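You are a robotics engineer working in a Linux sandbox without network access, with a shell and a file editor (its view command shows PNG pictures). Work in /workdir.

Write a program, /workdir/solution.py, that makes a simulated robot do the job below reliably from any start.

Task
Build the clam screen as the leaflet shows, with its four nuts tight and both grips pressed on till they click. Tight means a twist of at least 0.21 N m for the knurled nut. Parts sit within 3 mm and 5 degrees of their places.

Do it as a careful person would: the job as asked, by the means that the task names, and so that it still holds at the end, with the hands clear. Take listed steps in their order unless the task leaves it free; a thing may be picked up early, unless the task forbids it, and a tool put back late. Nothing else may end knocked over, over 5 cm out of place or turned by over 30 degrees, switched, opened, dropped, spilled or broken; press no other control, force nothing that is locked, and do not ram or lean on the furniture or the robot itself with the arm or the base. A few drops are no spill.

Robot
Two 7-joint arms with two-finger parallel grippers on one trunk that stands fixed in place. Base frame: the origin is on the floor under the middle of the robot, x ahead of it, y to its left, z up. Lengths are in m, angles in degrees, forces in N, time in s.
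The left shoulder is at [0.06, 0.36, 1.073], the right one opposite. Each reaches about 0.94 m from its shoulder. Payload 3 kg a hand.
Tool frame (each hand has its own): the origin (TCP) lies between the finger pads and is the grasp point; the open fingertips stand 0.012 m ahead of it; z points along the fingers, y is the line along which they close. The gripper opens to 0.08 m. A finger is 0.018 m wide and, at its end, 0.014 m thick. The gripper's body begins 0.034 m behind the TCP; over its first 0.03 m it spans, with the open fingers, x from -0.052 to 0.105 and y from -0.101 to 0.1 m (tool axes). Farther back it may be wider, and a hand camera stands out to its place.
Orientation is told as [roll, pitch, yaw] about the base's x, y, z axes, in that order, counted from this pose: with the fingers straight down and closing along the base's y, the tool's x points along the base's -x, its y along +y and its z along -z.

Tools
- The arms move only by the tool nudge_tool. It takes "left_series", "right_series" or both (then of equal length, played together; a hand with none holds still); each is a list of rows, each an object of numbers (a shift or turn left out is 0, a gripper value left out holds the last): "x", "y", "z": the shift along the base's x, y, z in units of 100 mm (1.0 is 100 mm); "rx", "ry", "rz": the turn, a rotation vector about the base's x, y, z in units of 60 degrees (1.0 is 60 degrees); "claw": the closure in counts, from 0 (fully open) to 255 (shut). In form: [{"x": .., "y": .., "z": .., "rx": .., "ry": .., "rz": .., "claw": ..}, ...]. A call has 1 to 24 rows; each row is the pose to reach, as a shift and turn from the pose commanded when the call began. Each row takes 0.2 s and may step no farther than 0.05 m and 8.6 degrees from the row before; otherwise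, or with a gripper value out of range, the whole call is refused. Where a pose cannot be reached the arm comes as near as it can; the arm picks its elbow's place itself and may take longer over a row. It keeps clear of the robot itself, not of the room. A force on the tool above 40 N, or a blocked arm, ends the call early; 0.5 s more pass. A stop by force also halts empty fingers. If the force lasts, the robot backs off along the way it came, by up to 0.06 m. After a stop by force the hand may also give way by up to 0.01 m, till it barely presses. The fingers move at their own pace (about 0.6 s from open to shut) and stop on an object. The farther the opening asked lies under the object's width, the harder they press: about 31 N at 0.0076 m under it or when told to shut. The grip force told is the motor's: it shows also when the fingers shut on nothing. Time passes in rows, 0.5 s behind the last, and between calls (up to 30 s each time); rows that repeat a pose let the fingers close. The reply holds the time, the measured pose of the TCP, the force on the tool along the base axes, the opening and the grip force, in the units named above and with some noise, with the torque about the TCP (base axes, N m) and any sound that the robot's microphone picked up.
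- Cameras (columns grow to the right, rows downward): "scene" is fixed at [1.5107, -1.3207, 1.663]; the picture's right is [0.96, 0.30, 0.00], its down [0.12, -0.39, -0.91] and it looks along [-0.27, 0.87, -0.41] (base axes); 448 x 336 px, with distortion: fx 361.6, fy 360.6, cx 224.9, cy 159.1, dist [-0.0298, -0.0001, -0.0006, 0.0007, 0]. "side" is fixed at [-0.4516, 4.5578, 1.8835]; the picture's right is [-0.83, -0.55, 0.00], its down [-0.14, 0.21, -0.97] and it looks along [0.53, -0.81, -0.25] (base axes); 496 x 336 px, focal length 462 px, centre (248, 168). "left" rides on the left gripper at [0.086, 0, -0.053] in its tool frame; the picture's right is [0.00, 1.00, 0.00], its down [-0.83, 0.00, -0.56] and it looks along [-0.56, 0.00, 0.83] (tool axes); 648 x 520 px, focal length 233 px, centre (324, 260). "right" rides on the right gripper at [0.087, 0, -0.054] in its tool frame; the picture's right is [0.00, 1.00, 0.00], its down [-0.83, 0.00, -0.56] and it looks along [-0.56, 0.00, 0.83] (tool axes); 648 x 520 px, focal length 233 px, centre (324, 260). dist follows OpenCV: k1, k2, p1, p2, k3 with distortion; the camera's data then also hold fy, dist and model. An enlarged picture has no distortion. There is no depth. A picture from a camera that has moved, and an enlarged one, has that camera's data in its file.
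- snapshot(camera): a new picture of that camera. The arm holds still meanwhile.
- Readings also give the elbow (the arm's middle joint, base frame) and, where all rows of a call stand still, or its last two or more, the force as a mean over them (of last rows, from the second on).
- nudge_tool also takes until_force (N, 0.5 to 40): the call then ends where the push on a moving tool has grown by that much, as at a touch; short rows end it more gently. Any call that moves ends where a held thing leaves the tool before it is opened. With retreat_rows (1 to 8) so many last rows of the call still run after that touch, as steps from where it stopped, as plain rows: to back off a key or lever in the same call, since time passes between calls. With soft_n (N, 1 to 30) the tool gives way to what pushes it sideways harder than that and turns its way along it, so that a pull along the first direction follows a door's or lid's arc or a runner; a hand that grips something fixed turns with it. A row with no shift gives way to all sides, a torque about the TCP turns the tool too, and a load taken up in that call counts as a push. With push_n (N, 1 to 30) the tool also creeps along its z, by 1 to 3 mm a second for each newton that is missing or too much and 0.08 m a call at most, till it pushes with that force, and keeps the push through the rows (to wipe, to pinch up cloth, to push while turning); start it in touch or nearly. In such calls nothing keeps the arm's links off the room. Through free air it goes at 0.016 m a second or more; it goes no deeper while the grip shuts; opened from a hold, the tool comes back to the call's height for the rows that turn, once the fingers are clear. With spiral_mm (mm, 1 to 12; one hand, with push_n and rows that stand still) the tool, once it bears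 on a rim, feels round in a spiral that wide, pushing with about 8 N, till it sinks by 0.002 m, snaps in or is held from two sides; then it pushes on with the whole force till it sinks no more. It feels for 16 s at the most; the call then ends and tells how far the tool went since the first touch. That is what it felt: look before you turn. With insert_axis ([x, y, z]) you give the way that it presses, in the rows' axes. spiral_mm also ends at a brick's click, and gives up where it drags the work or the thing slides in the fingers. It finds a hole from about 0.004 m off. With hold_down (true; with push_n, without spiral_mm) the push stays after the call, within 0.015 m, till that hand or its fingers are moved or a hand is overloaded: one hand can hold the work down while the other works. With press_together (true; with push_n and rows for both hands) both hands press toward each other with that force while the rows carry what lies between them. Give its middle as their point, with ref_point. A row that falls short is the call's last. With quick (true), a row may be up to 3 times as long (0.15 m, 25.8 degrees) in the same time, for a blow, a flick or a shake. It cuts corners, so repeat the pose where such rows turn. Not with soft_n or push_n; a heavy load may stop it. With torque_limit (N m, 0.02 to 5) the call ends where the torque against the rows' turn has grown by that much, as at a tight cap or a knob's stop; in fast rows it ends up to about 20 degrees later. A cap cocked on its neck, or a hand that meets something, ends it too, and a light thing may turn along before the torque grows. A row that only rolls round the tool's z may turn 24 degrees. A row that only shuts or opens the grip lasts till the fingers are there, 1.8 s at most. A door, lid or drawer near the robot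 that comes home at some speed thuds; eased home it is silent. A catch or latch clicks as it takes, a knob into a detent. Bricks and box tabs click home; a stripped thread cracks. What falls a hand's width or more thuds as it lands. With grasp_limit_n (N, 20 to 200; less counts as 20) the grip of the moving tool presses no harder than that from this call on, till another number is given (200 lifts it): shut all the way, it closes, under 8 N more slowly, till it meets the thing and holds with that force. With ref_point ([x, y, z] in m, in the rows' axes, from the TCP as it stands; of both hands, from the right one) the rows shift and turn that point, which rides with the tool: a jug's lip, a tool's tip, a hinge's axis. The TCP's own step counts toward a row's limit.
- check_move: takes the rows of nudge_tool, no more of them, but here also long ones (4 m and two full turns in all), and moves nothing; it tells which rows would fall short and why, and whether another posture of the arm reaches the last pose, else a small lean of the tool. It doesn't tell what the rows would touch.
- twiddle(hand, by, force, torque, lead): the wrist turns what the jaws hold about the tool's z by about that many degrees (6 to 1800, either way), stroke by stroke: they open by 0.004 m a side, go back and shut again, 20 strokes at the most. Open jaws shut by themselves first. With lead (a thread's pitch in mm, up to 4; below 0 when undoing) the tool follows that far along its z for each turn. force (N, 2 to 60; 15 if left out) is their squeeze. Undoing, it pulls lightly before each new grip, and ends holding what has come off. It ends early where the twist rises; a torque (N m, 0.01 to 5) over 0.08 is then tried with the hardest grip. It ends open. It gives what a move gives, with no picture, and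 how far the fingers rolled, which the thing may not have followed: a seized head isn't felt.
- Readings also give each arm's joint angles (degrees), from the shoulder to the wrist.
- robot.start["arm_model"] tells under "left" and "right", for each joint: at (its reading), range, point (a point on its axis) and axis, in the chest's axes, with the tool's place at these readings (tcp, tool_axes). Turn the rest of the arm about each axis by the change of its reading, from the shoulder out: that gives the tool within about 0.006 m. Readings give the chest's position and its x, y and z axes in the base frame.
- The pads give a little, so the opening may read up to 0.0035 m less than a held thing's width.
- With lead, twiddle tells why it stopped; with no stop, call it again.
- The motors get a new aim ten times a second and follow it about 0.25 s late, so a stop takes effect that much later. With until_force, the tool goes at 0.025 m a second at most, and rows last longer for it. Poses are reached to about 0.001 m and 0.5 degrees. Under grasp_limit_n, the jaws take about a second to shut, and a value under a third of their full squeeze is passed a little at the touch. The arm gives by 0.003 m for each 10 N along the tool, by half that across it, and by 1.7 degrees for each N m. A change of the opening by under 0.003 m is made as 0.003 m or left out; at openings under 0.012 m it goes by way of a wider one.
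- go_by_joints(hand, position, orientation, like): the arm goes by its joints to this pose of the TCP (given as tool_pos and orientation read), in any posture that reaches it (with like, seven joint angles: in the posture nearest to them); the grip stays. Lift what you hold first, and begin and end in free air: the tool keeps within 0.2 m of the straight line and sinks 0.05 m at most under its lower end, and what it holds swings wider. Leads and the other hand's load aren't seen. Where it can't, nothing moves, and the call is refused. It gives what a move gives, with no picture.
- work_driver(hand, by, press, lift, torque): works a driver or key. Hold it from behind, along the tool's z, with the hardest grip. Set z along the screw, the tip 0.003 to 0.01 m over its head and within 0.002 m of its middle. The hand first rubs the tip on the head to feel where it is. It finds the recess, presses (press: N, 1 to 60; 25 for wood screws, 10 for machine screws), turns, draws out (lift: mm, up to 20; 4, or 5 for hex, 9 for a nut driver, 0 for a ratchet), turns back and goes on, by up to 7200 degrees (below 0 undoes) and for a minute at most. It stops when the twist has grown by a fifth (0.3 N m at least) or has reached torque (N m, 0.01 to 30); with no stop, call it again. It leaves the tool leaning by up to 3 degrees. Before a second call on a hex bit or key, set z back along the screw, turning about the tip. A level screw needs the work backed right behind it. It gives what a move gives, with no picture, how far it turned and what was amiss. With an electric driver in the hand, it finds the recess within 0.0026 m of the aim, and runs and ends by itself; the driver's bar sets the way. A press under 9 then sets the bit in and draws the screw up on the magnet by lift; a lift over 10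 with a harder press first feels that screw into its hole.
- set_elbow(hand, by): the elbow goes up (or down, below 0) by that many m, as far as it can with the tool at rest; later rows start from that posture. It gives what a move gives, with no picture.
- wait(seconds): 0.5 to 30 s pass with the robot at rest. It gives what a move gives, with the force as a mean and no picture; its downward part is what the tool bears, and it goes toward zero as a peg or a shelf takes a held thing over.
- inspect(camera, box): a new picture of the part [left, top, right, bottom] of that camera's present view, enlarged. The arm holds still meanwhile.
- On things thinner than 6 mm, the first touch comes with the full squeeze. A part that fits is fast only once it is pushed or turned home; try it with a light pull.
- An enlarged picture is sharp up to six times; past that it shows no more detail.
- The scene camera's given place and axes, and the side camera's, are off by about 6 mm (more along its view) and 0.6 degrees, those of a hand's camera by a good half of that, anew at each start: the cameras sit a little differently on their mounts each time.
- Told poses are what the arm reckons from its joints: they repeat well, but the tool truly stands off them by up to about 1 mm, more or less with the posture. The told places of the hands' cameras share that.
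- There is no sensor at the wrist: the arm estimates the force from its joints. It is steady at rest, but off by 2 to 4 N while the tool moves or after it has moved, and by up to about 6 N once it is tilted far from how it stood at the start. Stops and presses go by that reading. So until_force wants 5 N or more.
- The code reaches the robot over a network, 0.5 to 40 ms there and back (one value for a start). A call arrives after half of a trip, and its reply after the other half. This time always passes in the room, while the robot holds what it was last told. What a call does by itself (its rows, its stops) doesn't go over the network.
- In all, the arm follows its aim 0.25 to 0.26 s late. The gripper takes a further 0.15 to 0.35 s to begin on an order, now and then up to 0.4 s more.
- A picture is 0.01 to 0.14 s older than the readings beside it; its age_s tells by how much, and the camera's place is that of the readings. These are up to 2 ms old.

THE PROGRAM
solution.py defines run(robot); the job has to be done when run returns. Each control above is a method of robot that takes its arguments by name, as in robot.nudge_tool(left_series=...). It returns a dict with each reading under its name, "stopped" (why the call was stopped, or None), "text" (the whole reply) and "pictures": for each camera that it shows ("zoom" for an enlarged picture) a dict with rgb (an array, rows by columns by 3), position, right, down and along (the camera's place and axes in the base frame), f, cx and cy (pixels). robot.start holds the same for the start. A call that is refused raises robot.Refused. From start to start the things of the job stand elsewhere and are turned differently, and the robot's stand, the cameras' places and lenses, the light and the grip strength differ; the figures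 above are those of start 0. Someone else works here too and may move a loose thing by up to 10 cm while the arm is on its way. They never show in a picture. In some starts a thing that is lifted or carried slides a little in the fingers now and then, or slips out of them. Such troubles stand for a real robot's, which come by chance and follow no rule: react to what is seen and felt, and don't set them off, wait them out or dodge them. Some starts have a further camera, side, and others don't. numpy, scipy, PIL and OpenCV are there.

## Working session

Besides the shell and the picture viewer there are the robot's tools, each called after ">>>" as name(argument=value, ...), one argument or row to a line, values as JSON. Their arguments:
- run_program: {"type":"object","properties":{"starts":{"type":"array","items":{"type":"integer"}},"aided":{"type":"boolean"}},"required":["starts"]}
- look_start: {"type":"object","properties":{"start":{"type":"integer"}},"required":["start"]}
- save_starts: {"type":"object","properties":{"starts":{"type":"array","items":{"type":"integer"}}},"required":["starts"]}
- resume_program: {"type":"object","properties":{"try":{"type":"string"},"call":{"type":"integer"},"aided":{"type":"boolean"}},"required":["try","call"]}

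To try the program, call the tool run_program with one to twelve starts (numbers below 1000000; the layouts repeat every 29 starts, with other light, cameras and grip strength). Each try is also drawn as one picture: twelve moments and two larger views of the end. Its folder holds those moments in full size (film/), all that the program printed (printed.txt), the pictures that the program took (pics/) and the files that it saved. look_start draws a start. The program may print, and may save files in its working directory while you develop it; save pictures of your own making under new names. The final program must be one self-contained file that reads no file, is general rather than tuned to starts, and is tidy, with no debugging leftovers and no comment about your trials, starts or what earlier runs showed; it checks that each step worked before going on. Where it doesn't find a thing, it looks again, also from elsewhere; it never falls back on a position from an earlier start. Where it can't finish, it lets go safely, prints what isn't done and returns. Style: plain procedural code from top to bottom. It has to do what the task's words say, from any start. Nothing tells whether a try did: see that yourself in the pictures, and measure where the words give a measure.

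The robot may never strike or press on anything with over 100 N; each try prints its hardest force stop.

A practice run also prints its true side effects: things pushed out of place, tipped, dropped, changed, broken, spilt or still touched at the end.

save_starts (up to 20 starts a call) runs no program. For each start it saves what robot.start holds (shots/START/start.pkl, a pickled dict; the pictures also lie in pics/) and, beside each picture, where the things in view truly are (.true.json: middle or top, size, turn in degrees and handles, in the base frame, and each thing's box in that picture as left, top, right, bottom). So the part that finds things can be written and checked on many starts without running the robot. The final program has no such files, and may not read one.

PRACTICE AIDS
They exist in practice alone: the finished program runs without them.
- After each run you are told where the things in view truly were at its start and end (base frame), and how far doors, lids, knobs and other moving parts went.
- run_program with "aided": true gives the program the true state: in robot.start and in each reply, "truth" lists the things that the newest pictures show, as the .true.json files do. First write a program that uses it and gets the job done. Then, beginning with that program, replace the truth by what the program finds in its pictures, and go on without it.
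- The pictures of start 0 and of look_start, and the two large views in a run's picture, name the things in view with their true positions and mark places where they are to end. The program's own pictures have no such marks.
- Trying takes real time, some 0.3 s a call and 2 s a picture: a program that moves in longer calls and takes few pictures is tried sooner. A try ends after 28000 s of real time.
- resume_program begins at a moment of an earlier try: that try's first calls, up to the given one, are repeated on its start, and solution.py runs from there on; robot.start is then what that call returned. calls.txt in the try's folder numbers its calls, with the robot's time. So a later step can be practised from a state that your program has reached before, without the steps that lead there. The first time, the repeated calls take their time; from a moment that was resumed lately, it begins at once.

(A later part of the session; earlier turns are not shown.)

View /workdir/v/a.png

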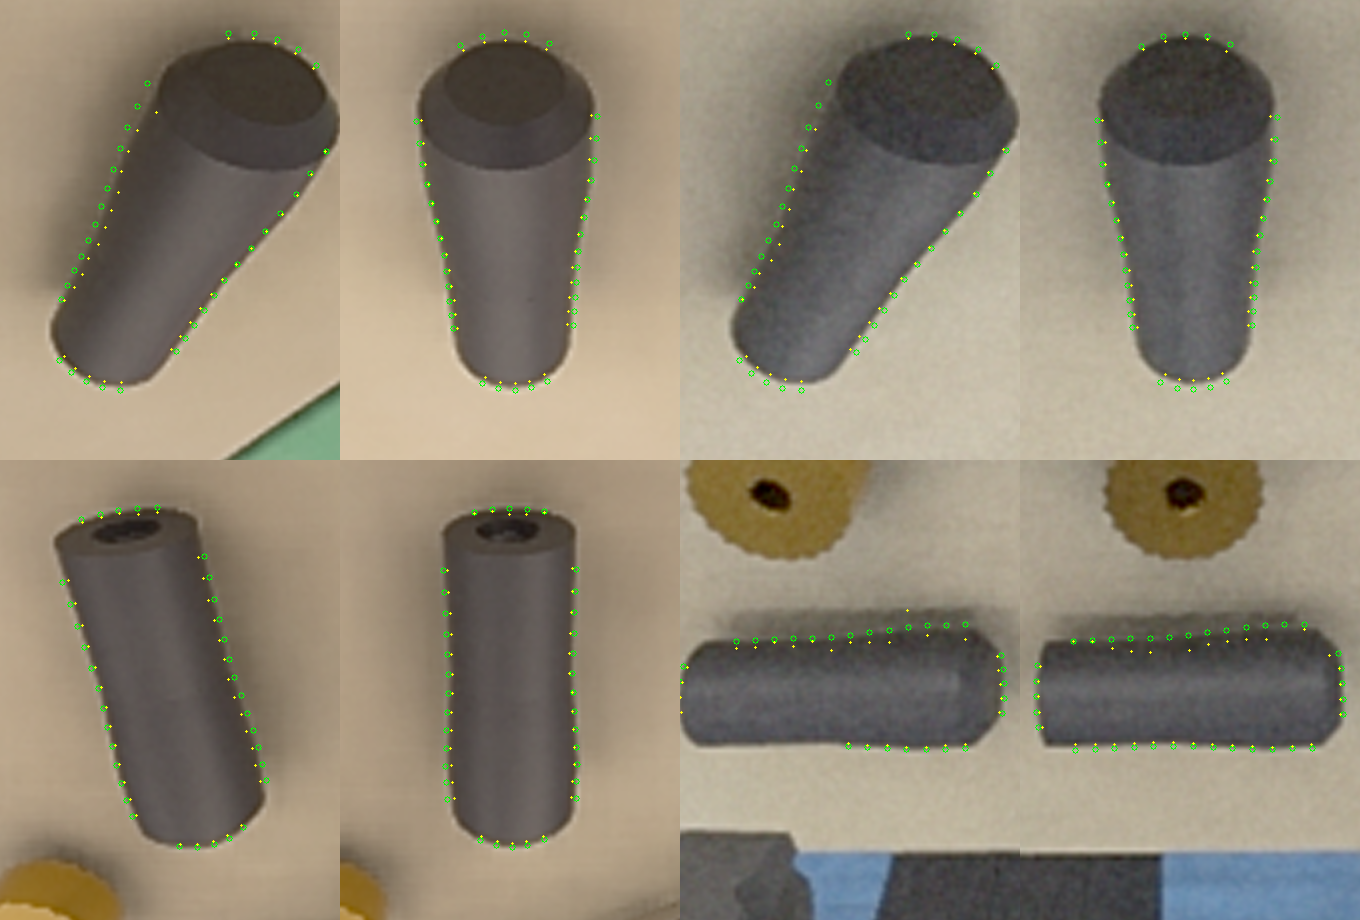

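```bash
cd /workdir && ls && wc -l src/*.py dev.py && cat src/00_head.py src/10_arm.py
```

```text
__pycache__
base.py
cal0.py
dev.py
ds.py
e1.py
e2.py
e3.py
e4.py
ed.py
kin.py
mk.sh
mont.py
pics
quiet.py
runs
shots
solution.py
src
st.py
start0
t1.py
t10.py
t11.py
t12.py
t13.py
t14.py
t15.py
t2.py
t3.py
t4.py
t5.py
t6.py
t7.py
t8.py
t9.py
truths.py
v
   31 src/00_head.py
  176 src/10_arm.py
   84 src/20_see.py
  140 src/30_chart.py
  120 src/40_fit.py
   92 src/50_find.py
  238 src/60_plan.py
  265 src/70_handle.py
  161 src/80_build.py
   23 src/90_run.py
   47 dev.py
 1377 total
"""Builds the clam screen: notched strips, bars, clamp strips, nuts and grips, in that order."""
import math

import cv2
import numpy as np
from scipy import ndimage
from scipy.optimize import least_squares
from scipy.spatial.distance import cdist
from scipy.spatial.transform import Rotation

SIDE = {'left': 1, 'right': -1}
UP = np.array([0., 0., 1.])
TABLE = 0.720

# Length, width and height of the parts as they lie. A part's x runs along it, a grip's towards its bore.
SIZE = {'frame': (0.300, 0.194, 0.020), 'blue': (0.296, 0.022, 0.016), 'red': (0.296, 0.022, 0.009),
        'bar': (0.192, 0.012, 0.012), 'nut': (0.028, 0.028, 0.018), 'grip': (0.060, 0.025, 0.025)}
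MATERIAL = {'frame': 'steel', 'blue': 'blue', 'red': 'red', 'bar': 'steel', 'nut': 'brass', 'grip': 'dark'}
NEEDED = {'blue': 2, 'bar': 7, 'red': 2, 'nut': 4, 'grip': 2}

# Posts of the frame, from its middle: place, radius and height of the tip.
STUDS = [(u, v, 0.003, 0.049) for v in (-0.085, 0.085) for u in (0.135, -0.135)]
PEGS = [(u, 0., 0.004, 0.032) for u in (0.138, -0.138)]

S = {}


class Trouble(Exception):
    """A step did not go as planned."""


# ---------------------------------------------------------------- geometry

def turn(vector):
    return Rotation.from_rotvec(vector).as_matrix()


def spin(yaw):
    return turn(UP * math.radians(yaw))


def heading(vector):
    return math.degrees(math.atan2(vector[1], vector[0]))


def towards(yaw):
    return spin(yaw)[:, 0]


def wrap(angle, period=360):
    return (angle + period / 2) % period - period / 2


def unit(vector):
    return vector / np.linalg.norm(vector, axis=-1, keepdims=True)


def at_height(point, z):
    return np.array([point[0], point[1], z])


def tool(side, pitch=0., roll=0.):
    """Tool axes with the camera towards the heading `side`; pitch lifts the camera, roll leans sideways."""
    return (spin(side) @ turn([math.radians(roll), 0, 0]) @ turn([0, -math.radians(pitch), 0])
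            @ np.diag([1., -1., -1.]))


def bearing(hand, point):
    return heading([point[0] - 0.06, point[1] - 0.36 * SIDE[hand]])


def split(hand, point, axes):
    """Lean vector and camera heading of a pose, the heading unwrapped within the wrist's range."""
    normal = np.cross(-UP, axes[:, 2])
    size = np.linalg.norm(normal)
    lean = normal / max(size, 1e-9) * math.atan2(size, -axes[2, 2])
    middle = bearing(hand, point) + 135 * SIDE[hand]
    return lean, middle + wrap(heading((turn(-lean) @ axes)[:, 0]) - middle)


# ---------------------------------------------------------------- arm model

def forward(hand, joints):
    start = S['robot'].start
    model = start['arm_model'][hand]
    axes = np.tile(np.eye(3), (len(joints), 1, 1))
    shift = np.tile(start['chest position'], (len(joints), 1))
    lines, points = [], []
    for j in range(7):
        line, point = unit(np.array(model['axis'][j])), np.array(model['point'][j])
        lines.append(axes @ line)
        points.append(axes @ point + shift)
        axes = axes @ turn(np.radians(joints[:, j] - model['at'][j])[:, None] * line)
        shift = points[-1] - axes @ point
    tcp = axes @ np.array(model['tcp']) + shift
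    lines, points = np.stack(lines, 2), np.stack(points, 2)
    jacobian = np.concatenate([np.cross(lines, tcp[:, :, None] - points, axis=1), 0.2 * lines], 1)
    return tcp, axes @ np.array(model['tool_axes']).T, jacobian


def postures(hand, poses):
    """Joint angles for each pose, and the degrees left to the nearest limit (negative: out of reach)."""
    goal, goal_axes = np.array([p for p, _ in poses]), np.array([r for _, r in poses])
    low, high = np.array(S['robot'].start['arm_model'][hand]['range'], float).T
    low[3] = 30
    rest = np.array([[-bearing(hand, p) * SIDE[hand], 25, 0, 105, 0, 45,
                      (split(hand, p, r)[1] - bearing(hand, p)) * SIDE[hand] - 180] for p, r in poses])
    joints = rest.copy()
    for i in range(60):
        tcp, axes, jacobian = forward(hand, joints)
        twist = Rotation.from_matrix(goal_axes @ axes.transpose(0, 2, 1)).as_rotvec()
        error = np.concatenate([goal - tcp, 0.2 * twist], 1)
        back = jacobian.transpose(0, 2, 1)
        inverse = back @ np.linalg.inv(jacobian @ back + 4e-4 * np.eye(6))
        inward = np.clip(low + 25 - joints, 0, None) - np.clip(joints - high + 25, 0, None)
        pull = np.radians((rest - joints) * [0, 0, 0.1, 0, 0.03, 0, 0] + 0.3 * inward)[:, :, None] * (i < 45)
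        step = np.degrees(inverse @ (error[:, :, None] - jacobian @ pull) + pull)[:, :, 0]
        joints = np.clip(joints + step / np.maximum(1, np.abs(step).max(1, keepdims=True) / 12), low, high)
    miss = np.linalg.norm(error, axis=1)
    return joints, np.where(miss < 0.001, np.minimum(joints - low, high - joints).min(1), -1000 * miss)


# ---------------------------------------------------------------- motion

def act(name, **arguments):
    reply = getattr(S['robot'], name)(**arguments)
    if 'left_tool_pos' in reply:
        S['reading'] = reply
    return reply


def reading(hand, name):
    return np.array(S['reading'][hand + '_' + name])


def pose(hand):
    axes = Rotation.from_euler('xyz', reading(hand, 'orientation'), degrees=True).as_matrix() @ tool(180)
    return reading(hand, 'tool_pos') - UP * S['sag'][hand], axes


def claw_for(width):
    return float(np.clip(255 * (1 - width / 0.08), 0, 255))


def play(series, width=None, **options):
    """Runs each hand through its poses, one a row; returns the reply of the last call."""
    for first in range(0, max(map(len, series.values())), 20):
        rows = {}
        for hand, poses in series.items():
            origin, start = S['aim'][hand]
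            steps = [[*(point - origin) * 10, *Rotation.from_matrix(axes @ start.T).as_rotvec(degrees=True) / 60]
                     + ([] if width is None else [claw_for(width)]) for point, axes in poses[first:first + 20]]
            rows[hand + '_series'] = [dict(zip(('x', 'y', 'z', 'rx', 'ry', 'rz', 'claw'), map(float, s))) for s in steps]
        reply = act('nudge_tool', **rows, **options)
        short = 'out of reach' in reply['text']
        yielded = reply['stopped'] or short or 'push_n' in options or 'soft_n' in options
        for hand, poses in series.items():
            S['aim'][hand] = pose(hand) if yielded else poses[first:first + 20][-1]
        if short:
            raise Trouble('an arm fell short')
        if reply['stopped']:
            break
    return reply


def path(hand, start, goal, step):
    (origin, origin_axes), (point, axes) = start, goal
    lean0, side0 = split(hand, origin, origin_axes)
    lean1, side1 = split(hand, point, axes)
    angle = abs(side1 - side0) + np.degrees(np.linalg.norm(lean1 - lean0))
    count = max(1, math.ceil(max(np.linalg.norm(point - origin) / step, angle / 8.4)))
    return [(origin + (point - origin) * t, turn(lean0 + (lean1 - lean0) * t) @ tool(side0 + (side1 - side0) * t))
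            for t in np.arange(1, count + 1) / count]


def advance(hand, point=None, axes=None, width=None, step=0.04, **options):
    """Straight move; returns why it stopped early, or None."""
    point = S['aim'][hand][0] if point is None else np.array(point, float)
    poses = path(hand, S['aim'][hand], (point, S['aim'][hand][1] if axes is None else axes), step)
    return play({hand: poses + poses[-1:]}, width, **options)['stopped']


def move(hand, *goal, **options):
    stopped = advance(hand, *goal, **options)
    if stopped:
        raise Trouble(stopped)


def set_jaws(hand, width):
    """Opens or shuts the fingers; returns the opening reached."""
    play({hand: [S['aim'][hand]] * 4}, width)
    return float(reading(hand, 'gripper_width'))


def repose(hand, point, axes):
    """Goes to a pose in free air by the joints, into the model's own posture."""
    joints = postures(hand, [(point, axes)])[0][0]
    angles = Rotation.from_matrix(axes @ tool(180).T).as_euler('xyz', degrees=True)
    try:
        act('go_by_joints', hand=hand, position=(point + UP * S['sag'][hand]).tolist(), orientation=angles.tolist(),
            like=joints.tolist())
    except S['robot'].Refused:
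        return False
    S['aim'][hand] = pose(hand)
    return True
```

```bash
cd /workdir && cat src/20_see.py src/30_chart.py
```

```text
# ---------------------------------------------------------------- cameras

EYE = np.array([0.0865, 0, -0.0535])
CAMERA = np.array([[0, -0.8267, -0.5627], [1, 0, 0], [0, -0.5627, 0.8267]])


def mounted(view, error=None):
    """The view with its camera's pose: that of the tool, put right by the mount's shift and turn and by the arm's sag."""
    error = np.r_[S['mount'][view['hand']], S['sag'][view['hand']]] if error is None else error
    point, axes = view['told'][0] - UP * error[6], view['told'][1]
    return dict(view, tool=(point, axes), eye=point + axes @ (EYE + error[:3]), axes=axes @ CAMERA @ turn(error[3:6]), layers={})


def project(view, points):
    local = (points - view['eye']) @ view['axes']
    return local[..., :2] / np.maximum(local[..., 2:], 1e-3) * view['f'] + [view['cx'], view['cy']]


def on_plane(view, pixels, z):
    flat = (np.asarray(pixels, float) - [view['cx'], view['cy']]) / view['f']
    ray = np.concatenate([flat, np.ones_like(flat[..., :1])], -1) @ view['axes'].T
    return view['eye'] + ray * (z - view['eye'][2]) / np.minimum(ray[..., 2:], -1e-6)


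def sample(view, image, points):
    pixels = (project(view, points) - 0.5).astype(np.float32)
    return cv2.remap(image, pixels[..., 0], pixels[..., 1], cv2.INTER_LINEAR, borderMode=cv2.BORDER_REPLICATE)


def look(hand):
    picture = act('snapshot', camera=hand)['pictures'][hand]
    view = mounted(dict(picture, hand=hand, told=(reading(hand, 'tool_pos'), pose(hand)[1]), width=float(reading(hand, 'gripper_width'))))
    keep(view)  #D
    return view


def enlarge(view, point, factor):
    """A new, enlarged picture round a point of the present view."""
    half = np.array([view['cx'], view['cy']]) / factor
    middle = np.clip(project(view, point), half, 2 * factor * half - half)
    picture = act('inspect', camera=view['hand'], box=[float(x) for x in (*(middle - half), *(middle + half))])
    return mounted(dict(view, **picture['pictures']['zoom']))


def eye_pose(point, axes, distance, pixel=(324, 260)):
    """TCP pose that shows a point at the given pixel and distance."""
    ray = CAMERA @ unit(np.array([pixel[0] - 324, pixel[1] - 260, 233.]))
    return point - axes @ (EYE + ray * distance), axes


def hole_at(view, guess, span, radius=0.0037):
    """Middle of the dark hole within `span` of the guess, on the guess's level, or None."""
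    ticks = np.arange(-span - 0.008, span + 0.0081, 0.00025)
    grid = guess + np.stack(np.broadcast_arrays(ticks[:, None], ticks[None], 0.), -1)
    image = view['rgb'].max(2).astype(np.float32)
    patch = sample(view, image, grid)
    reach = np.hypot(*np.mgrid[-28:29, -28:29]) * 0.00025
    core, rim = (cv2.filter2D(patch, -1, k / k.sum()) for k in
                 (reach < radius - 0.0003, (reach > radius + 0.0007) & (reach < 0.007)))
    depth = (1 - core / np.maximum(rim, 1))[32:-32, 32:-32]
    if depth.max() < 0.3:
        return None
    middle = grid[32:-32, 32:-32].reshape(-1, 3)[depth.argmax()]
    spokes = np.array([towards(a) for a in np.arange(32) * 11.25])
    radii, each = np.arange(0.001, 0.0071, 0.0001), np.arange(32)
    terms = np.c_[spokes[:, :2], np.ones(32)]
    for _ in range(3):
        profile = sample(view, image, middle + spokes[:, None] * radii[:, None])
        level = (np.median(profile[:, -12:], axis=1) + np.percentile(profile[:, :15], 30)) / 2
        dark = profile < level[:, None]
        good = dark.any(1) & ~dark[:, -1]
        if good.sum() < 20:
            return None
        last = np.minimum(len(radii) - 1 - dark[:, ::-1].argmax(1), len(radii) - 2)
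        rise = np.maximum(profile[each, last + 1] - profile[each, last], 1e-3)
        edge, weight = radii[last] + 0.0001 * (level - profile[each, last]) / rise, good * 1.
        for _ in range(4):
            circle = np.linalg.lstsq(terms * weight[:, None], edge * weight, rcond=None)[0]
            miss = edge - terms @ circle
            weight = good / np.sqrt(1 + (miss / 0.0002) ** 4)
        middle = middle + [circle[0], circle[1], 0]
    return middle if abs(circle[2] - radius + 0.0002) < 0.0009 and np.median(np.abs(miss)) < 0.0003 else None


# ---------------------------------------------------------------- colours and the chart of the table

CELL = 0.002
GRID = np.stack(np.meshgrid(np.arange(0.44, 1.06, CELL), np.arange(-0.66, 0.66, CELL), [0.], indexing='ij'), -1)[:, :, 0]


def cell_of(points):
    index = np.rint((np.asarray(points)[..., :2] - GRID[0, 0, :2]) / CELL).astype(int)
    return np.clip(index[..., 0], 0, GRID.shape[0] - 1), np.clip(index[..., 1], 0, GRID.shape[1] - 1)


def raw_tones(rgb):
    red, green, blue = np.log(rgb.astype(np.float32) + 4).transpose(2, 0, 1)
    return np.stack([red - green, blue - (red + green) / 2, (red + green + blue) / 3], -1)


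def learn_table(view):
    """Notes the table's own colour as this camera shows it."""
    tones = sample(view, raw_tones(view['rgb']), GRID[80:250:2, 80:-80:2] + UP * TABLE).reshape(-1, 3)
    usual = np.median(tones, 0)
    for _ in range(3):
        usual = np.median(tones[np.abs(tones - usual)[:, :2].max(1) < 0.06], 0)
    S['usual'][view['hand']] = usual


def in_sight(view, points):
    """Which points lie in the picture and aren't hidden by the hand or by the view's `hidden` shapes."""
    origin, axes = view['tool']
    free = np.zeros(view['rgb'].shape[:2], np.uint8)
    free[2:-2, 2:-2] = 1
    half = view['width'] / 2
    shapes = [[(x, sign * (half + y), z) for x in (-0.013, 0.013) for y, z in
               ((-0.004, 0.017), (0.017, 0.017), (-0.004, -0.02), (0.034, -0.036), (0.004, -0.036))] for sign in (1, -1)]
    shapes.append([(x, y, z) for x in (-0.06, 0.033) for y in (-0.11, 0.11) for z in (-0.029, -0.05)])
    for shape in [origin + np.array(shape) @ axes.T for shape in shapes] + view.get('hidden', []):
        outline = project(view, shape)
        cv2.fillConvexPoly(free, cv2.convexHull(np.clip(outline, -2e4, 2e4).astype(np.int32)), 0)
    return (sample(view, free, points) > 0) & ((points - view['eye']) @ view['axes'][:, 2] > 0.01)


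def ramp(value, low, high):
    return np.clip((value - low) / (high - low), 0, 1)


def paint(tone, name):
    """How much the tones look like a material, from 0 to 1."""
    red, cool, light = tone[..., 0], tone[..., 1], tone[..., 2]
    if name == 'red':
        return ramp(red, 0.45, 0.8)
    if name == 'blue':
        return ramp(cool, 0.6, 0.9) * ramp(-red, 0.25, 0.45)
    if name == 'brass':
        return ramp(-cool - 0.8 * np.maximum(red - 0.15, 0), 0.15, 0.4)
    plain = ramp(np.abs(red), 0.35, 0.2)
    if name == 'black':
        return ramp(-light, 0.6, 0.9) * plain * ramp(cool, -0.1, 0.0)
    if name == 'dark':
        return plain * (ramp(-light, 0.2, 1.4) + ramp(cool, -0.02, 0.25) * ramp(-light, 0.3, 0.6)) * 0.6
    if name == 'steel':
        return ramp(cool, 0.02, 0.1) * ramp(cool, 0.6, 0.45) * plain * ramp(light, -1.0, -0.65)
    return ramp(np.hypot(red, cool), 0.09, 0.05) * ramp(light, -1.0, -0.7)


def chart(views, z, *materials):
    """Where the materials show on the level z, each cell taken mostly from the steepest view."""
    points = GRID + UP * z
    total, weights = 0, 1e-9
    for view in views:
        weight = in_sight(view, points) * unit(view['eye'] - points)[..., 2] ** 20
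        total = total + sample(view, layer(view, materials), points) * weight
        weights = weights + weight
    return (total / weights).astype(np.float32)


def layer(view, materials):
    if materials not in view['layers']:
        tone = raw_tones(view['rgb']) - S['usual'][view['hand']]
        view['layers'][materials] = np.max([paint(tone, name) for name in materials], 0)
    return view['layers'][materials]


def table_top(views):
    """Distance of each cell from the table's rim, zero off the table."""
    labels, count = ndimage.label(ndimage.binary_opening(chart(views, TABLE, 'table') > 0.5, iterations=3))
    large = np.isin(labels, 1 + np.flatnonzero(np.bincount(labels.ravel())[1:] > 3000))
    hull = cv2.convexHull(cv2.findNonZero(large.astype(np.uint8)))
    return ndimage.distance_transform_edt(cv2.fillConvexPoly(np.zeros(large.shape, np.uint8), hull, 1)) * CELL


def matches(image, around, shape, radius, count, least, allowed):
    """Places (x, y, yaw, score) where `image` fills a shape and `around` leaves the zones round it empty.

    shape(along, across) gives the zones, the filled one first, from the distances to its middle.
    """
    size = int(radius / CELL) + 1
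    x, y = np.mgrid[-size:size + 1, -size:size + 1] * CELL
    rows, columns = np.nonzero(image > 0.5)
    found = []
    if not len(rows):
        return found
    window = np.s_[max(0, rows.min() - size):rows.max() + size, max(0, columns.min() - size):columns.max() + size]
    best, angles = np.full(image[window].shape, -1.), np.zeros(image[window].shape)
    for yaw in np.arange(0, 180, 180 / size):
        cos, sin, _ = towards(yaw)
        zones = shape(np.abs(x * cos + y * sin), np.abs(y * cos - x * sin))
        means = [cv2.filter2D(source[window], -1, zone / zone.sum(), borderType=cv2.BORDER_CONSTANT)
                 for source, zone in zip((image, around, around), zones)]
        score = means[0] - np.max(means[1:], 0)
        angles[score > best] = yaw
        best = np.maximum(best, score)
    best[~allowed[window]] = -1
    while len(found) < count and best.max() > least:
        cell = np.unravel_index(best.argmax(), best.shape)
        found.append((*GRID[window][cell][:2], angles[cell], best[cell]))
        along, across, _ = np.abs((GRID[window] - GRID[window][cell]) @ spin(angles[cell])).transpose(2, 0, 1)
        same_way = np.abs(wrap(angles - angles[cell], 180)) < 20
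        best[shape(along / 1.6, across / 1.6)[0] & same_way | shape(along * 1.5, across)[0]] = -1
    return found


def oblong(length, width, gap, ends=False):
    def zones(along, across):
        along, across = along - length / 2, across - width / 2
        core, beyond = (along < 0) & (across < 0), np.maximum(along, across) < gap
        if ends:
            return core, beyond & (across > 0.002) & (along < 0), beyond & (along > 0.003) & (across < 0)
        return core, beyond & ~core
    return zones


def ring(along, across):
    off = np.abs(np.maximum(along - 0.138, across - 0.085))
    return off < 0.01, (off > 0.013) & (off < 0.025)


def disc(radius):
    size = int(radius / CELL)
    return (np.hypot(*np.mgrid[-size:size + 1, -size:size + 1]) * CELL <= radius).astype(np.uint8)
```

```bash
cd /workdir && cat src/40_fit.py src/50_find.py
```

```text
# ---------------------------------------------------------------- fitting outlines

def make_part(kind, x, y, z, yaw):
    return dict(kind=kind, at=np.array([x, y, z]), axes=spin(yaw))


def make_frame(place, rise=0.):
    return make_part('frame', *place[:2], TABLE + 0.01 + rise, place[2])


def place_of(part):
    return np.r_[part['at'][:2], heading(part['axes'][:, 0])]


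def placed(part, points):
    return part['at'] + np.asarray(points) @ part['axes'].T


def corners(part):
    return placed(part, (np.indices((2, 2, 2)).reshape(3, -1).T - 0.5) * SIZE[part['kind']])


def rim_of(kind):
    """Points on a part's outline: x, y, the outward direction, and the outline's lowest and highest z."""
    length, width, height = SIZE[kind]
    if kind == 'grip':
        return None
    if kind == 'nut':
        return np.array([[*towards(a)[:2] * 0.0135, *towards(a)[:2], -0.009, 0.009] for a in range(0, 360, 15)])
    if kind == 'frame':
        rows = [(u, 0.085 + s * 0.0115, 0, s) for u in np.arange(0.008, 0.121, 0.016) for s in (1, -1)]
        rows += [(0.138 + s * 0.0115, v, s, 0) for v in np.arange(0.012, 0.065, 0.01) for s in (1, -1)]
        levels = 0.009, 0.009
    elif kind == 'bar':
        rows = [(u, 0.005, 0, 1) for u in np.arange(0.004, 0.07, 0.008)] + [(0.0955, 0.0007, 1, 0)]
        levels = 0.0024, 0.0024
    else:
        along = [0.0165 + 0.033 * i + d for i in range(3) for d in (-0.005, 0.005)] + [0.112, 0.122, 0.132, 0.142]
        rows = [(u, width / 2, 0, 1) for u in along] + [(length / 2, v, 1, 0) for v in (0.002, 0.007)]
        levels = -height / 2 + 0.002 * (kind == 'red'), height / 2
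    return np.array([(a * x, b * y, a * nx, b * ny, *levels) for x, y, nx, ny in rows for a in (1, -1) for b in (1, -1)])


def flat_outline(rim, eye):
    """Points of a rim as they bound the part from the eye, with the outline's direction and the outward one."""
    facing = ((eye[:2] - rim[:, :2]) * rim[:, 2:4]).sum(1) > 0
    outward = rim[:, 2:5] * [1, 1, 0]
    return np.c_[rim[:, :2], np.where(facing, rim[:, 4], rim[:, 5])], np.cross(UP, outward), outward


def grip_outline(eye):
    """The same for a grip, which is round."""
    axis, near = np.array([1., 0, 0]), unit(eye * [0, 1, 1])
    side = np.cross(axis, near)
    rows = []
    for u in np.arange(-0.024, 0.028, 0.004):
        radius = np.interp(u, (-0.026, -0.015, 0.003), (0.0125, 0.0125, 0.011))
        cos = min(radius / (eye @ near), 1)
        for outward in (near * cos + sign * side * math.sqrt(1 - cos ** 2) for sign in (1, -1)):
            rows.append((axis * u + outward * radius, axis, outward))
    for sign, circles in ((1, [(0.03, 0.011)]), (-1, [(-0.03, 0.0085), (-0.026, 0.0125)])):
        for offset in np.linspace(-0.006, 0.006, 5):
            points = [axis * u + side * offset + near * half * math.sqrt(radius ** 2 - offset ** 2)
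                      for u, radius in circles for half in (1, -1)]
            point = max(points, key=lambda p: sign * unit(p - eye)[0])
            rows.append((point, unit(np.cross(axis, point)), axis * sign))
    return np.array(rows).transpose(1, 0, 2)


def edge_marks(view, image, part, rim, span):
    """The picture's edges near the outline: outline points, edge points, normals of their sight planes, grain."""
    eye = (view['eye'] - part['at']) @ part['axes']
    local, tangent, outward = grip_outline(eye) if rim is None else flat_outline(rim, eye)
    points, tangent, outward = placed(part, local), tangent @ part['axes'].T, outward @ part['axes'].T
    normal = unit(np.cross(tangent, points - view['eye']))
    normal *= np.sign((normal * outward).sum(1))[:, None]
    grain = np.abs((points - view['eye']) @ view['axes'][:, 2]) / view['f']
    offsets = np.linspace(-1, 1, 61) * (span + 4 * grain[:, None])
    probes = points[:, None] + normal[:, None] * offsets[..., None]
    profile = np.mean([sample(view, image, probes + tangent[:, None] * d) for d in np.linspace(-0.002, 0.002, 5)], 0)
    drop = ndimage.gaussian_filter1d(-np.gradient(profile, axis=1), 2, axis=1)
    best = (drop * (1 - 0.3 * np.linspace(-1, 1, 61) ** 2))[:, 5:-5].argmax(1) + 5
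    near = np.abs(offsets - np.take_along_axis(offsets, best[:, None], 1)) < np.maximum(2.5 * grain, span / 5)[:, None]
    mass = np.maximum(drop, 0) * near
    edge = (mass * offsets).sum(1) / (mass.sum(1) + 1e-6)
    visible = in_sight(view, probes[:, ::10]).all(1)
    return local[visible], (points + normal * edge[:, None])[visible], normal[visible], grain[visible], mass.sum(1)[visible]


def fit(views, part, span, loose=(0.0005, 0.2), rims=None):
    """The part moved onto its outline in the views, with the share of the outline that was seen.

    `loose` tells how far its height (m) and its tilt (degrees) may be off.
    """
    rims = rims or [(rim_of(part['kind']), (MATERIAL[part['kind']],))]
    layers = [(view, layer(view, materials), rim) for view in views for rim, materials in rims]
    doubt = np.array([0.02, 0.02, loose[0], 1e-4, math.radians(loose[1]), 1e-4 if part['kind'] == 'nut' else 0.2, 2e-4])
    total = np.zeros(7)
    for reach in (span, span, span / 2, 0.0015, 0.0015):
        marks = [edge_marks(view, image, part, rim, reach) for view, image, rim in layers]
        local, edge, normal, grain, mass = (np.concatenate(column) for column in zip(*marks))
        if len(local) < 6:
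            return dict(part, seen=0., miss=1., doubt=doubt)
        gap = ((edge - placed(part, local)) * normal).sum(1)
        normal = normal @ part['axes']
        terms = np.c_[normal, np.cross(local, normal), grain / 0.001]
        noise = 0.00015 + 0.4 * grain + 0.0003 * np.abs(normal[:, 2])
        trust = ramp(mass, 0.2, 0.5) / noise ** 2
        step = np.zeros(7)
        for scale in np.geomspace(reach + 0.001, 0.0003, 8):
            weight = trust / (1 + ((gap - terms @ step) / (scale + noise)) ** 2) ** 2
            matrix = terms.T @ (terms * weight[:, None]) + np.diag(doubt ** -2)
            step = np.linalg.solve(matrix, terms.T @ (gap * weight) - np.r_[total[:6], 0] / doubt ** 2)
        total += step
        part = dict(part, at=placed(part, step[:3]), axes=part['axes'] @ turn(step[3:6]))
    miss = np.abs(gap - terms @ step) / noise
    return dict(part, seen=float(np.mean((miss < 2) & (mass > 0.3))), miss=float(np.mean(np.minimum(miss, 2) ** 2)),
                doubt=np.sqrt(np.diag(np.linalg.inv(matrix))))


# ---------------------------------------------------------------- finding the parts

def find_nuts(views, on_table):
    brass = chart(views, 0.731, 'brass')
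    spots = matches(brass, brass, lambda a, b: (np.hypot(a, b) < 0.012, np.abs(np.hypot(a, b) - 0.021) < 0.003),
                    0.025, 8, 0.4, on_table)
    return [fit(views, make_part('nut', x, y, 0.729, 0), 0.006, (0.003, 0.1)) for x, y, _, _ in spots]


def fit_grip(views, grip, span):
    """Fits a grip both ways round and keeps the better one."""
    both = [fit(views, dict(grip, axes=grip['axes'] @ spin(yaw)), span, (0.001, 0.5)) for yaw in (0, 180)]
    return dict(min(both, key=lambda part: part['miss']), other=max(p['miss'] for p in both))


def find_grips(views, on_table):
    black = chart(views, 0.732, 'black') * np.where(on_table, 1, 0.5).astype(np.float32)
    solid = np.maximum(black, chart(views, 0.74, 'red', 'blue') * on_table)
    spots = matches(black, solid, oblong(0.058, 0.02, 0.012, True), 0.048, 4, 0.45, on_table)
    return [dict(fit_grip(views, make_part('grip', x, y, 0.732, yaw), 0.005), score=score) for x, y, yaw, score in spots]


def find_strips(views, on_table, kind):
    image = chart(views, 0.738, kind) * on_table
    spots = matches(image, image, oblong(0.296, 0.018, 0.012), 0.162, 2, 0.4, on_table)
    return [fit(views, make_part(kind, x, y, 0.736, yaw), 0.012, (0.02, 5)) for x, y, yaw, _ in spots]


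def find_bars(views, on_table):
    steel = chart(views, 0.738, 'steel')
    thin = steel - cv2.morphologyEx(steel, cv2.MORPH_OPEN, disc(0.009))
    spots = matches(thin, thin, oblong(0.19, 0.008, 0.008), 0.105, 9, 0.42, on_table)
    return [fit(views, make_part('bar', x, y, 0.738, yaw), 0.008, (0.02, 5)) for x, y, yaw, _ in spots]


def frame_rims():
    """Outline of the frame with what has been built on it."""
    rim = rim_of('frame')
    rims = []
    for v in (-0.085, 0.085):
        layers = [seat for seat in S['built'] if seat['kind'] in ('blue', 'red') and seat['at'][1] * v > 0]
        if layers:
            strip = rim_of('blue') + [0, v, 0, 0, 0.018, 0.018 + 0.009 * (len(layers) - 1)]
            rims.append((strip, ('blue', 'red')))
            rim = rim[(rim[:, 3] == 0) | (rim[:, 1] * v < 0)]
    return rims + [(rim, ('steel',))]


def find_frame(views):
    image = chart(views, 0.74, 'steel', 'blue', 'red')
    for x, y, yaw, _ in matches(image, image, ring, 0.2, 1, 0.3, S['top'] > 0.03):
        before = heading(S['frame']['axes'][:, 0]) if 'frame' in S else 90
        frame = fit(views, make_frame((x, y, before + wrap(yaw - before, 180))), 0.008, rims=frame_rims())
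        if frame['seen'] > 0.4:
            return frame
    raise Trouble('the frame is not in sight')


def on_frame(seat, frame=None):
    frame = frame or S['frame']
    return dict(seat, at=placed(frame, seat['at']), axes=frame['axes'] @ seat['axes'])


def footprint(part, margin):
    local = np.abs((GRID - at_height(part['at'], 0)) @ spin(heading(part['axes'][:, 0])))
    return (local[..., 0] < SIZE[part['kind']][0] / 2 + margin) & (local[..., 1] < SIZE[part['kind']][1] / 2 + margin)


def take_stock(views):
    """Finds the frame, the loose parts and what else stands on the table."""
    S['frame'] = find_frame(views)
    views = [dict(view, hidden=[corners(on_frame(seat)) for seat in S['built']]) for view in views]
    on_table = S['top'] > 0
    finders = {'blue': lambda: find_strips(views, on_table, 'blue'), 'red': lambda: find_strips(views, on_table, 'red'),
               'bar': lambda: find_bars(views, S['top'] > 0.025), 'nut': lambda: find_nuts(views, on_table),
               'grip': lambda: find_grips(views, on_table)}
    S['loose'] = []
    for kind, finder in finders.items():
        missing = NEEDED[kind] - sum(seat['kind'] == kind for seat in S['built'])
        kept = []
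        for part in sorted(finder() if missing else [], key=lambda part: -part['seen'] - part.get('score', 0)):
            if part['seen'] > 0.35 and all(np.linalg.norm(part['at'] - other['at']) > 0.01 for other in kept):
                kept.append(part)
        S['loose'] += kept[:missing]
    racks = chart(views, 0.73, 'black') * (S['top'] > 0.006) > 0.5
    for part in [S['frame']] + [part for part in S['loose'] if part['kind'] == 'grip']:
        racks &= ~footprint(part, 0.006)
    bare = chart(views, TABLE, 'table', 'red', 'blue', 'black')
    tall = cv2.morphologyEx(((bare < 0.5) & (GRID[..., 0] > 0.85)).astype(np.uint8), cv2.MORPH_OPEN, disc(0.025)) > 0
    S['ground'] = np.where(tall & ~footprint(S['frame'], 0.01), 0.95, np.where(ndimage.binary_opening(racks), 0.732, TABLE))
```

```bash
cd /workdir && cat src/60_plan.py
```

```text
# ---------------------------------------------------------------- room for the hands

def lattice(*spans, step):
    return np.stack(np.meshgrid(*[np.linspace(a, b, 1 + math.ceil((b - a) / step)) for a, b in spans]), -1).reshape(-1, 3)


def stamp(top, points):
    np.maximum.at(top, cell_of(points), points[:, 2])


def solid(part):
    points = lattice(*[(-size / 2, size / 2) for size in SIZE[part['kind']]], step=0.0016)
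    if part['kind'] == 'nut':
        points = points[np.hypot(points[:, 0], points[:, 1]) < 0.0141]
    if part['kind'] == 'frame':
        points = points[(np.abs(points[:, 0]) > 0.126) | (np.abs(points[:, 1]) > 0.073)]
        points = np.concatenate([points] + [lattice((u - r, u + r), (v - r, v + r), (z, z), step=0.0016)
                                            for u, v, r, z in STUDS + PEGS])
    return placed(part, points)


def heights(parts):
    top = S['ground'].copy()
    for part in parts:
        stamp(top, solid(part))
    return top


def things(but=None):
    return [part for part in S['loose'] if part is not but] + [S['frame']] + [on_frame(seat) for seat in S['built']]


def finger_points(width):
    return np.array([(x, sign * (width / 2 + t * thickness), z) for x in (-0.009, -0.003, 0.003, 0.009) for sign in (1, -1)
                     for z, thickness in ((0.012, 0.014), (0.002, 0.015), (-0.008, 0.018), (-0.02, 0.024), (-0.03, 0.028))
                     for t in (0, 0.25, 0.5, 0.75, 1)])


BODY = np.concatenate([
    lattice((-0.021, 0.021), (-0.101, 0.101), (-0.034, -0.034), step=0.008),
    lattice((-0.032, 0.032), (-0.103, 0.103), (-0.055, -0.055), step=0.008),
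    lattice((0.08, 0.095), (-0.017, 0.017), (-0.048, -0.048), step=0.008),
    lattice((0.035, 0.105), (-0.017, 0.017), (-0.062, -0.062), step=0.008),
    lattice((0.113, 0.113), (-0.017, 0.017), (-0.09, -0.076), step=0.008),
    lattice((-0.052, -0.03), (-0.03, 0.03), (-0.09, -0.043), step=0.008),
    [(*towards(a)[:2] * radius, z) for a in range(0, 360, 10) for radius, z in ((0.048, -0.11), (0.06, -0.15), (0.09, -0.2))]])


def room(top, poses, width):
    """Height by which the hand clears everything in each pose, less the margins wanted."""
    points, axes = np.array([p for p, _ in poses]), np.array([r for _, r in poses])
    least = []
    for shape, spread, margin in ((finger_points(width), 3, 0.0012), (BODY, 7, 0.005)):
        hand = points[:, None] + shape @ axes.transpose(0, 2, 1)
        least.append((hand[..., 2] - ndimage.maximum_filter(top, spread)[cell_of(hand)]).min(1) - margin)
    return np.minimum(*least)


def strain(hand, poses, top, width):
    """Cost of each pose: infinite where the hand doesn't fit or reach, small where it does with ease."""
    cost = np.full(len(poses), np.inf)
    free = np.flatnonzero(room(top, poses, width) > 0)
    if len(free):
        slack = postures(hand, [poses[i] for i in free])[1]
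        cost[free] = np.where(slack > 1, (np.maximum(25 - slack, 0) / 12) ** 2, np.inf)
    return cost


def reach_from(hand, points):
    return np.hypot(points[..., 0] - 0.06, points[..., 1] - 0.36 * SIDE[hand])


# ---------------------------------------------------------------- where the frame goes

def frame_points(places, local):
    """World points of the frame's local points, for each place (x, y, yaw)."""
    cos, sin = np.cos(np.radians(places[..., 2:])), np.sin(np.radians(places[..., 2:]))
    u, v = np.asarray(local).T[:2]
    return np.stack([places[..., :1] + cos * u - sin * v, places[..., 1:2] + sin * u + cos * v], -1)


def stretch(places):
    """The longest reach that building on the frame asks of an arm there."""
    studs = frame_points(places, STUDS)
    strips = reach_from('left', frame_points(places, [(u, v) for v in (-0.085, 0.085) for u in (-0.06, 0.06)]))
    bars = reach_from('right', frame_points(places, [(-0.099, 0), (0.099, 0)])) - 0.03
    return np.max([np.minimum(reach_from('left', studs), reach_from('right', studs)).max(-1),
                   strips.reshape(-1, 2, 2).min(-1).max(-1), bars.max(-1)], 0)


def plan_slide():
    """The best straight slide of the frame: its places along the way, or None if none helps."""
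    start = place_of(S['frame'])
    small = [part for part in S['loose'] if part['kind'] in ('nut', 'grip')]
    fixed = heights([part for part in S['loose'] if part['kind'] not in ('nut', 'grip')]) > TABLE + 0.001
    gap = ndimage.distance_transform_edt(~fixed) * CELL
    outline = lattice((-0.15, 0.15), (-0.097, 0.097), (0, 0), step=0.008)
    outline = outline[(np.abs(outline[:, 0]) > 0.149) | (np.abs(outline[:, 1]) > 0.096)]
    places = np.stack(np.meshgrid(np.arange(0.58, 0.9, 0.005), np.arange(-0.25, 0.2, 0.01), start[2] + np.arange(-100, 101, 2.5)),
                      -1).reshape(-1, 3)
    places = places[stretch(places) < min(stretch(start[None])[0] - 0.005, 0.83)]
    cells = cell_of(frame_points(places, outline))
    clear, inland = gap[cells].min(1), S['top'][cells].min(1)
    cost = (np.maximum(stretch(places), 0.745) + 0.02 * np.hypot(*(places - start)[:, :2].T)
            + 0.00005 * np.abs(places[:, 2] - start[2]) + 0.3 * np.maximum(0.025 - clear, 0) + 0.3 * np.maximum(0.012 - inland, 0))
    for part in small:
        cost += 0.002 * (np.linalg.norm(frame_points(places, outline[::3]) - part['at'][:2], axis=-1).min(1) < 0.04)
    cost[(clear < 0.008) | (inland <= 0)] = np.inf
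    tight = min(gap[cell_of(frame_points(start, outline))].min() - 0.002, 0.008)
    for i in np.argsort(cost)[:np.isfinite(cost).sum()]:
        way = np.linspace(start, places[i], 25)
        if gap[cell_of(frame_points(way, outline))].min() >= tight:
            return way
    return None


def hand_cloud(point, axes):
    arm = [(0, 0, -z) for z in (0.2, 0.25, 0.3)]
    return point + np.concatenate([BODY[::5], arm]) @ axes.T


def plan_drag(first, last):
    """Poses at which the two hands take a post each, and hold it at the end, to slide the frame between two places."""
    frames = [make_frame(place) for place in (first, last)]
    tops = [heights(S['loose'] + [frame] + [on_frame(seat, frame) for seat in S['built']]) for frame in frames]
    options = {}
    for hand in SIDE:
        options[hand] = []
        for u, v, _, tip in STUDS + PEGS:
            ends = [placed(frame, (u, v, tip - (0.008 if S['built'] or not v else 0.018))) for frame in frames]
            ahead = bearing(hand, ends[0])
            grips = [(tool(ahead + side * SIDE[hand], pitch), abs(pitch) / 100)
                     for side in range(0, 241, 30) for pitch in (-20, 0, 15, 30, 42)]
            cost = np.array([extra for _, extra in grips])
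            for end, top in zip(ends, tops):
                near = np.linalg.norm(GRID[..., :2] - end[:2], axis=-1) < 0.009
                cost += strain(hand, [(end, axes) for axes, _ in grips], np.where(near, TABLE, top), 0.024)
            options[hand] += [(cost[i], ends, grips[i][0]) for i in np.argsort(cost)[:8] if np.isfinite(cost[i])]
    best = None
    for left in options['left']:
        for right in options['right']:
            span = np.linalg.norm(left[1][0] - right[1][0])
            cost = left[0] + right[0] + 10 * max(0.27 - span, 0)
            if span > 0.15 and (best is None or cost < best[0]) and all(
                    left[1][i][1] > right[1][i][1] + 0.1 and
                    cdist(hand_cloud(left[1][i], left[2]), hand_cloud(right[1][i], right[2])).min() > 0.07 for i in (0, 1)):
                best = cost, dict(left=left[1:], right=right[1:])


# ---------------------------------------------------------------- how to hold a part

def make_hold(kind, along, side, pitch, roll, tip, opening, cost):
    """A way to hold a part: its place in the tool's frame, with the fingertips `tip` above its middle."""
    axes = tool(side, pitch, roll)
    rise = tip + 0.012 * math.cos(math.radians(pitch)) + 0.009 * abs(math.sin(math.radians(pitch)))
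    tcp = np.array([along, 0, 0]) + rise * tool(side, 0, roll)[:, 2] * -1
    width = SIZE[kind][0] if kind == 'grip' and side % 180 == 90 else SIZE[kind][1]
    return dict(kind=kind, at=-axes.T @ tcp, axes=axes.T, width=width, opening=width + opening,
                cost=cost + (0.014 - opening) * 100)


def holds_for(kind, building):
    """The ways to hold a part for building it in, or for only moving it."""
    if kind == 'nut':
        rows = [(0, side, pitch, 0, -0.0065, abs(pitch) / 60) for side in range(0, 360, 15)
                for pitch in ((0,) if building else (-15, 0, 20, 35, 45))]
    elif kind == 'grip' and building:
        rows = [(-0.011, 0, pitch, 0, -0.009, abs(pitch - 42) / 20) for pitch in (34, 42)]
        rows += [(-0.011, 180, -25, 0, -0.009, 1)]
    elif kind == 'grip':
        rows = [(0, side, pitch, roll, -0.008, abs(pitch) / 60 + abs(roll) / 20 + (side % 180 > 0))
                for side in (0, 90, 180, 270) for pitch in (-20, 0, 20, 35, 45) for roll in ((0,) if side % 180 else (-18, 0, 18))]
    elif kind == 'bar':
        rows = [(along * (1 - side / 90), side, pitch, roll, tip,
                 abs(pitch) / 20 + abs(roll) / 15 + abs(along - 0.008) * 40 + (tip + 0.006) * 200)
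                for along in (-0.015, 0, 0.008, 0.02) for side in (0, 180) for pitch in (-12, 0, 15)
                for roll in (-23, -18, -10, 0, 10, 18, 23) for tip in (-0.006, -0.004)]
    else:
        tip = -0.006 if kind == 'blue' else -0.003
        rows = [(along * (1 - side / 90), side, pitch, 0, tip, abs(pitch) / 25 + cost) for side in (0, 180)
                for along, cost in ((0.0825, 0.8), (0.066, 0.3), (0.05, 0), (0.0165, 2), (-0.0165, 3), (-0.05, 4))
                for pitch in (-22, -15, -8, 0, 10, 20, 30, 40)]
    return [make_hold(kind, *row[:5], opening, row[5]) for row in rows for opening in (0.014, 0.007)]


def tool_pose(part, hold):
    axes = part['axes'] @ hold['axes'].T
    return part['at'] - axes @ hold['at'], axes


def carried(hand):
    point, axes = pose(hand)
    return dict(S['hold'][hand], at=point + axes @ S['hold'][hand]['at'], axes=axes @ S['hold'][hand]['axes'])


def ways_to_take(hand, part, building):
    """The holds with which the hand gets at the part where it lies, each with its whole cost, best first."""
    top = heights(things(but=part))
    holds = holds_for(part['kind'], building)
    ways = []
    for opening in set(hold['opening'] for hold in holds):
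        some = [hold for hold in holds if hold['opening'] == opening]
        cost = strain(hand, [tool_pose(part, hold) for hold in some], top, opening)
        ways += [dict(hold, cost=hold['cost'] + c) for hold, c in zip(some, cost) if np.isfinite(c)]
    return sorted(ways, key=lambda hold: hold['cost'])


def best_way(hand, holds, goals, top):
    """The cheapest (cost, hold, goal) that sets a part down at one of the goals."""
    pairs = [(hold, goal) for hold in holds for goal in goals]
    if not pairs:
        return np.inf, None, None
    poses = [tool_pose(dict(goal, at=goal['at'] + UP * 0.003), hold) for hold, goal in pairs]
    cost = strain(hand, poses, top, holds[0]['width'] + 0.006) + [hold['cost'] + goal.get('cost', 0) for hold, goal in pairs]
    return cost.min(), *pairs[cost.argmin()]


def free_spots(part, user, keep_out):
    """Places on the table for a small part, handy for the arm that will build it in, best first."""
    taken = (heights(things(but=part)) > TABLE + 0.001) | keep_out
    gap = ndimage.distance_transform_edt(~taken) * CELL - SIZE[part['kind']][0] / 2
    inland = S['top'] - SIZE[part['kind']][0] / 2
    reach = reach_from(user, GRID)
    cost = (100 * np.maximum(0.035 - gap, 0) + 50 * np.maximum(0.03 - inland, 0) + 30 * np.maximum(reach - 0.72, 0)
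            + 10 * np.maximum(0.56 - reach, 0) + 2 * np.linalg.norm(GRID[..., :2] - part['at'][:2], axis=-1))
    cost[(gap < 0.008) | (inland < 0.008) | (reach > 0.78)] = np.inf
    spots = []
    while len(spots) < 14 and np.isfinite(cost.min()):
        cell = np.unravel_index(cost.argmin(), cost.shape)
        spots.append((GRID[cell], cost[cell]))
        cost[np.linalg.norm(GRID - GRID[cell], axis=-1) < 0.05] = np.inf
    turns = [(yaw, 0) for yaw in range(0, 360, 45)] if part['kind'] == 'nut' else [
        (yaw, min(abs(yaw), 100) / 50) for yaw in (0, 30, -30, 60, -60, 90, -90, 135, -135, 180)]
    return [dict(make_part(part['kind'], *spot[:2], TABLE + SIZE[part['kind']][2] / 2, bearing(user, spot) + yaw), cost=c + extra)
            for spot, c in spots for yaw, extra in turns]
```

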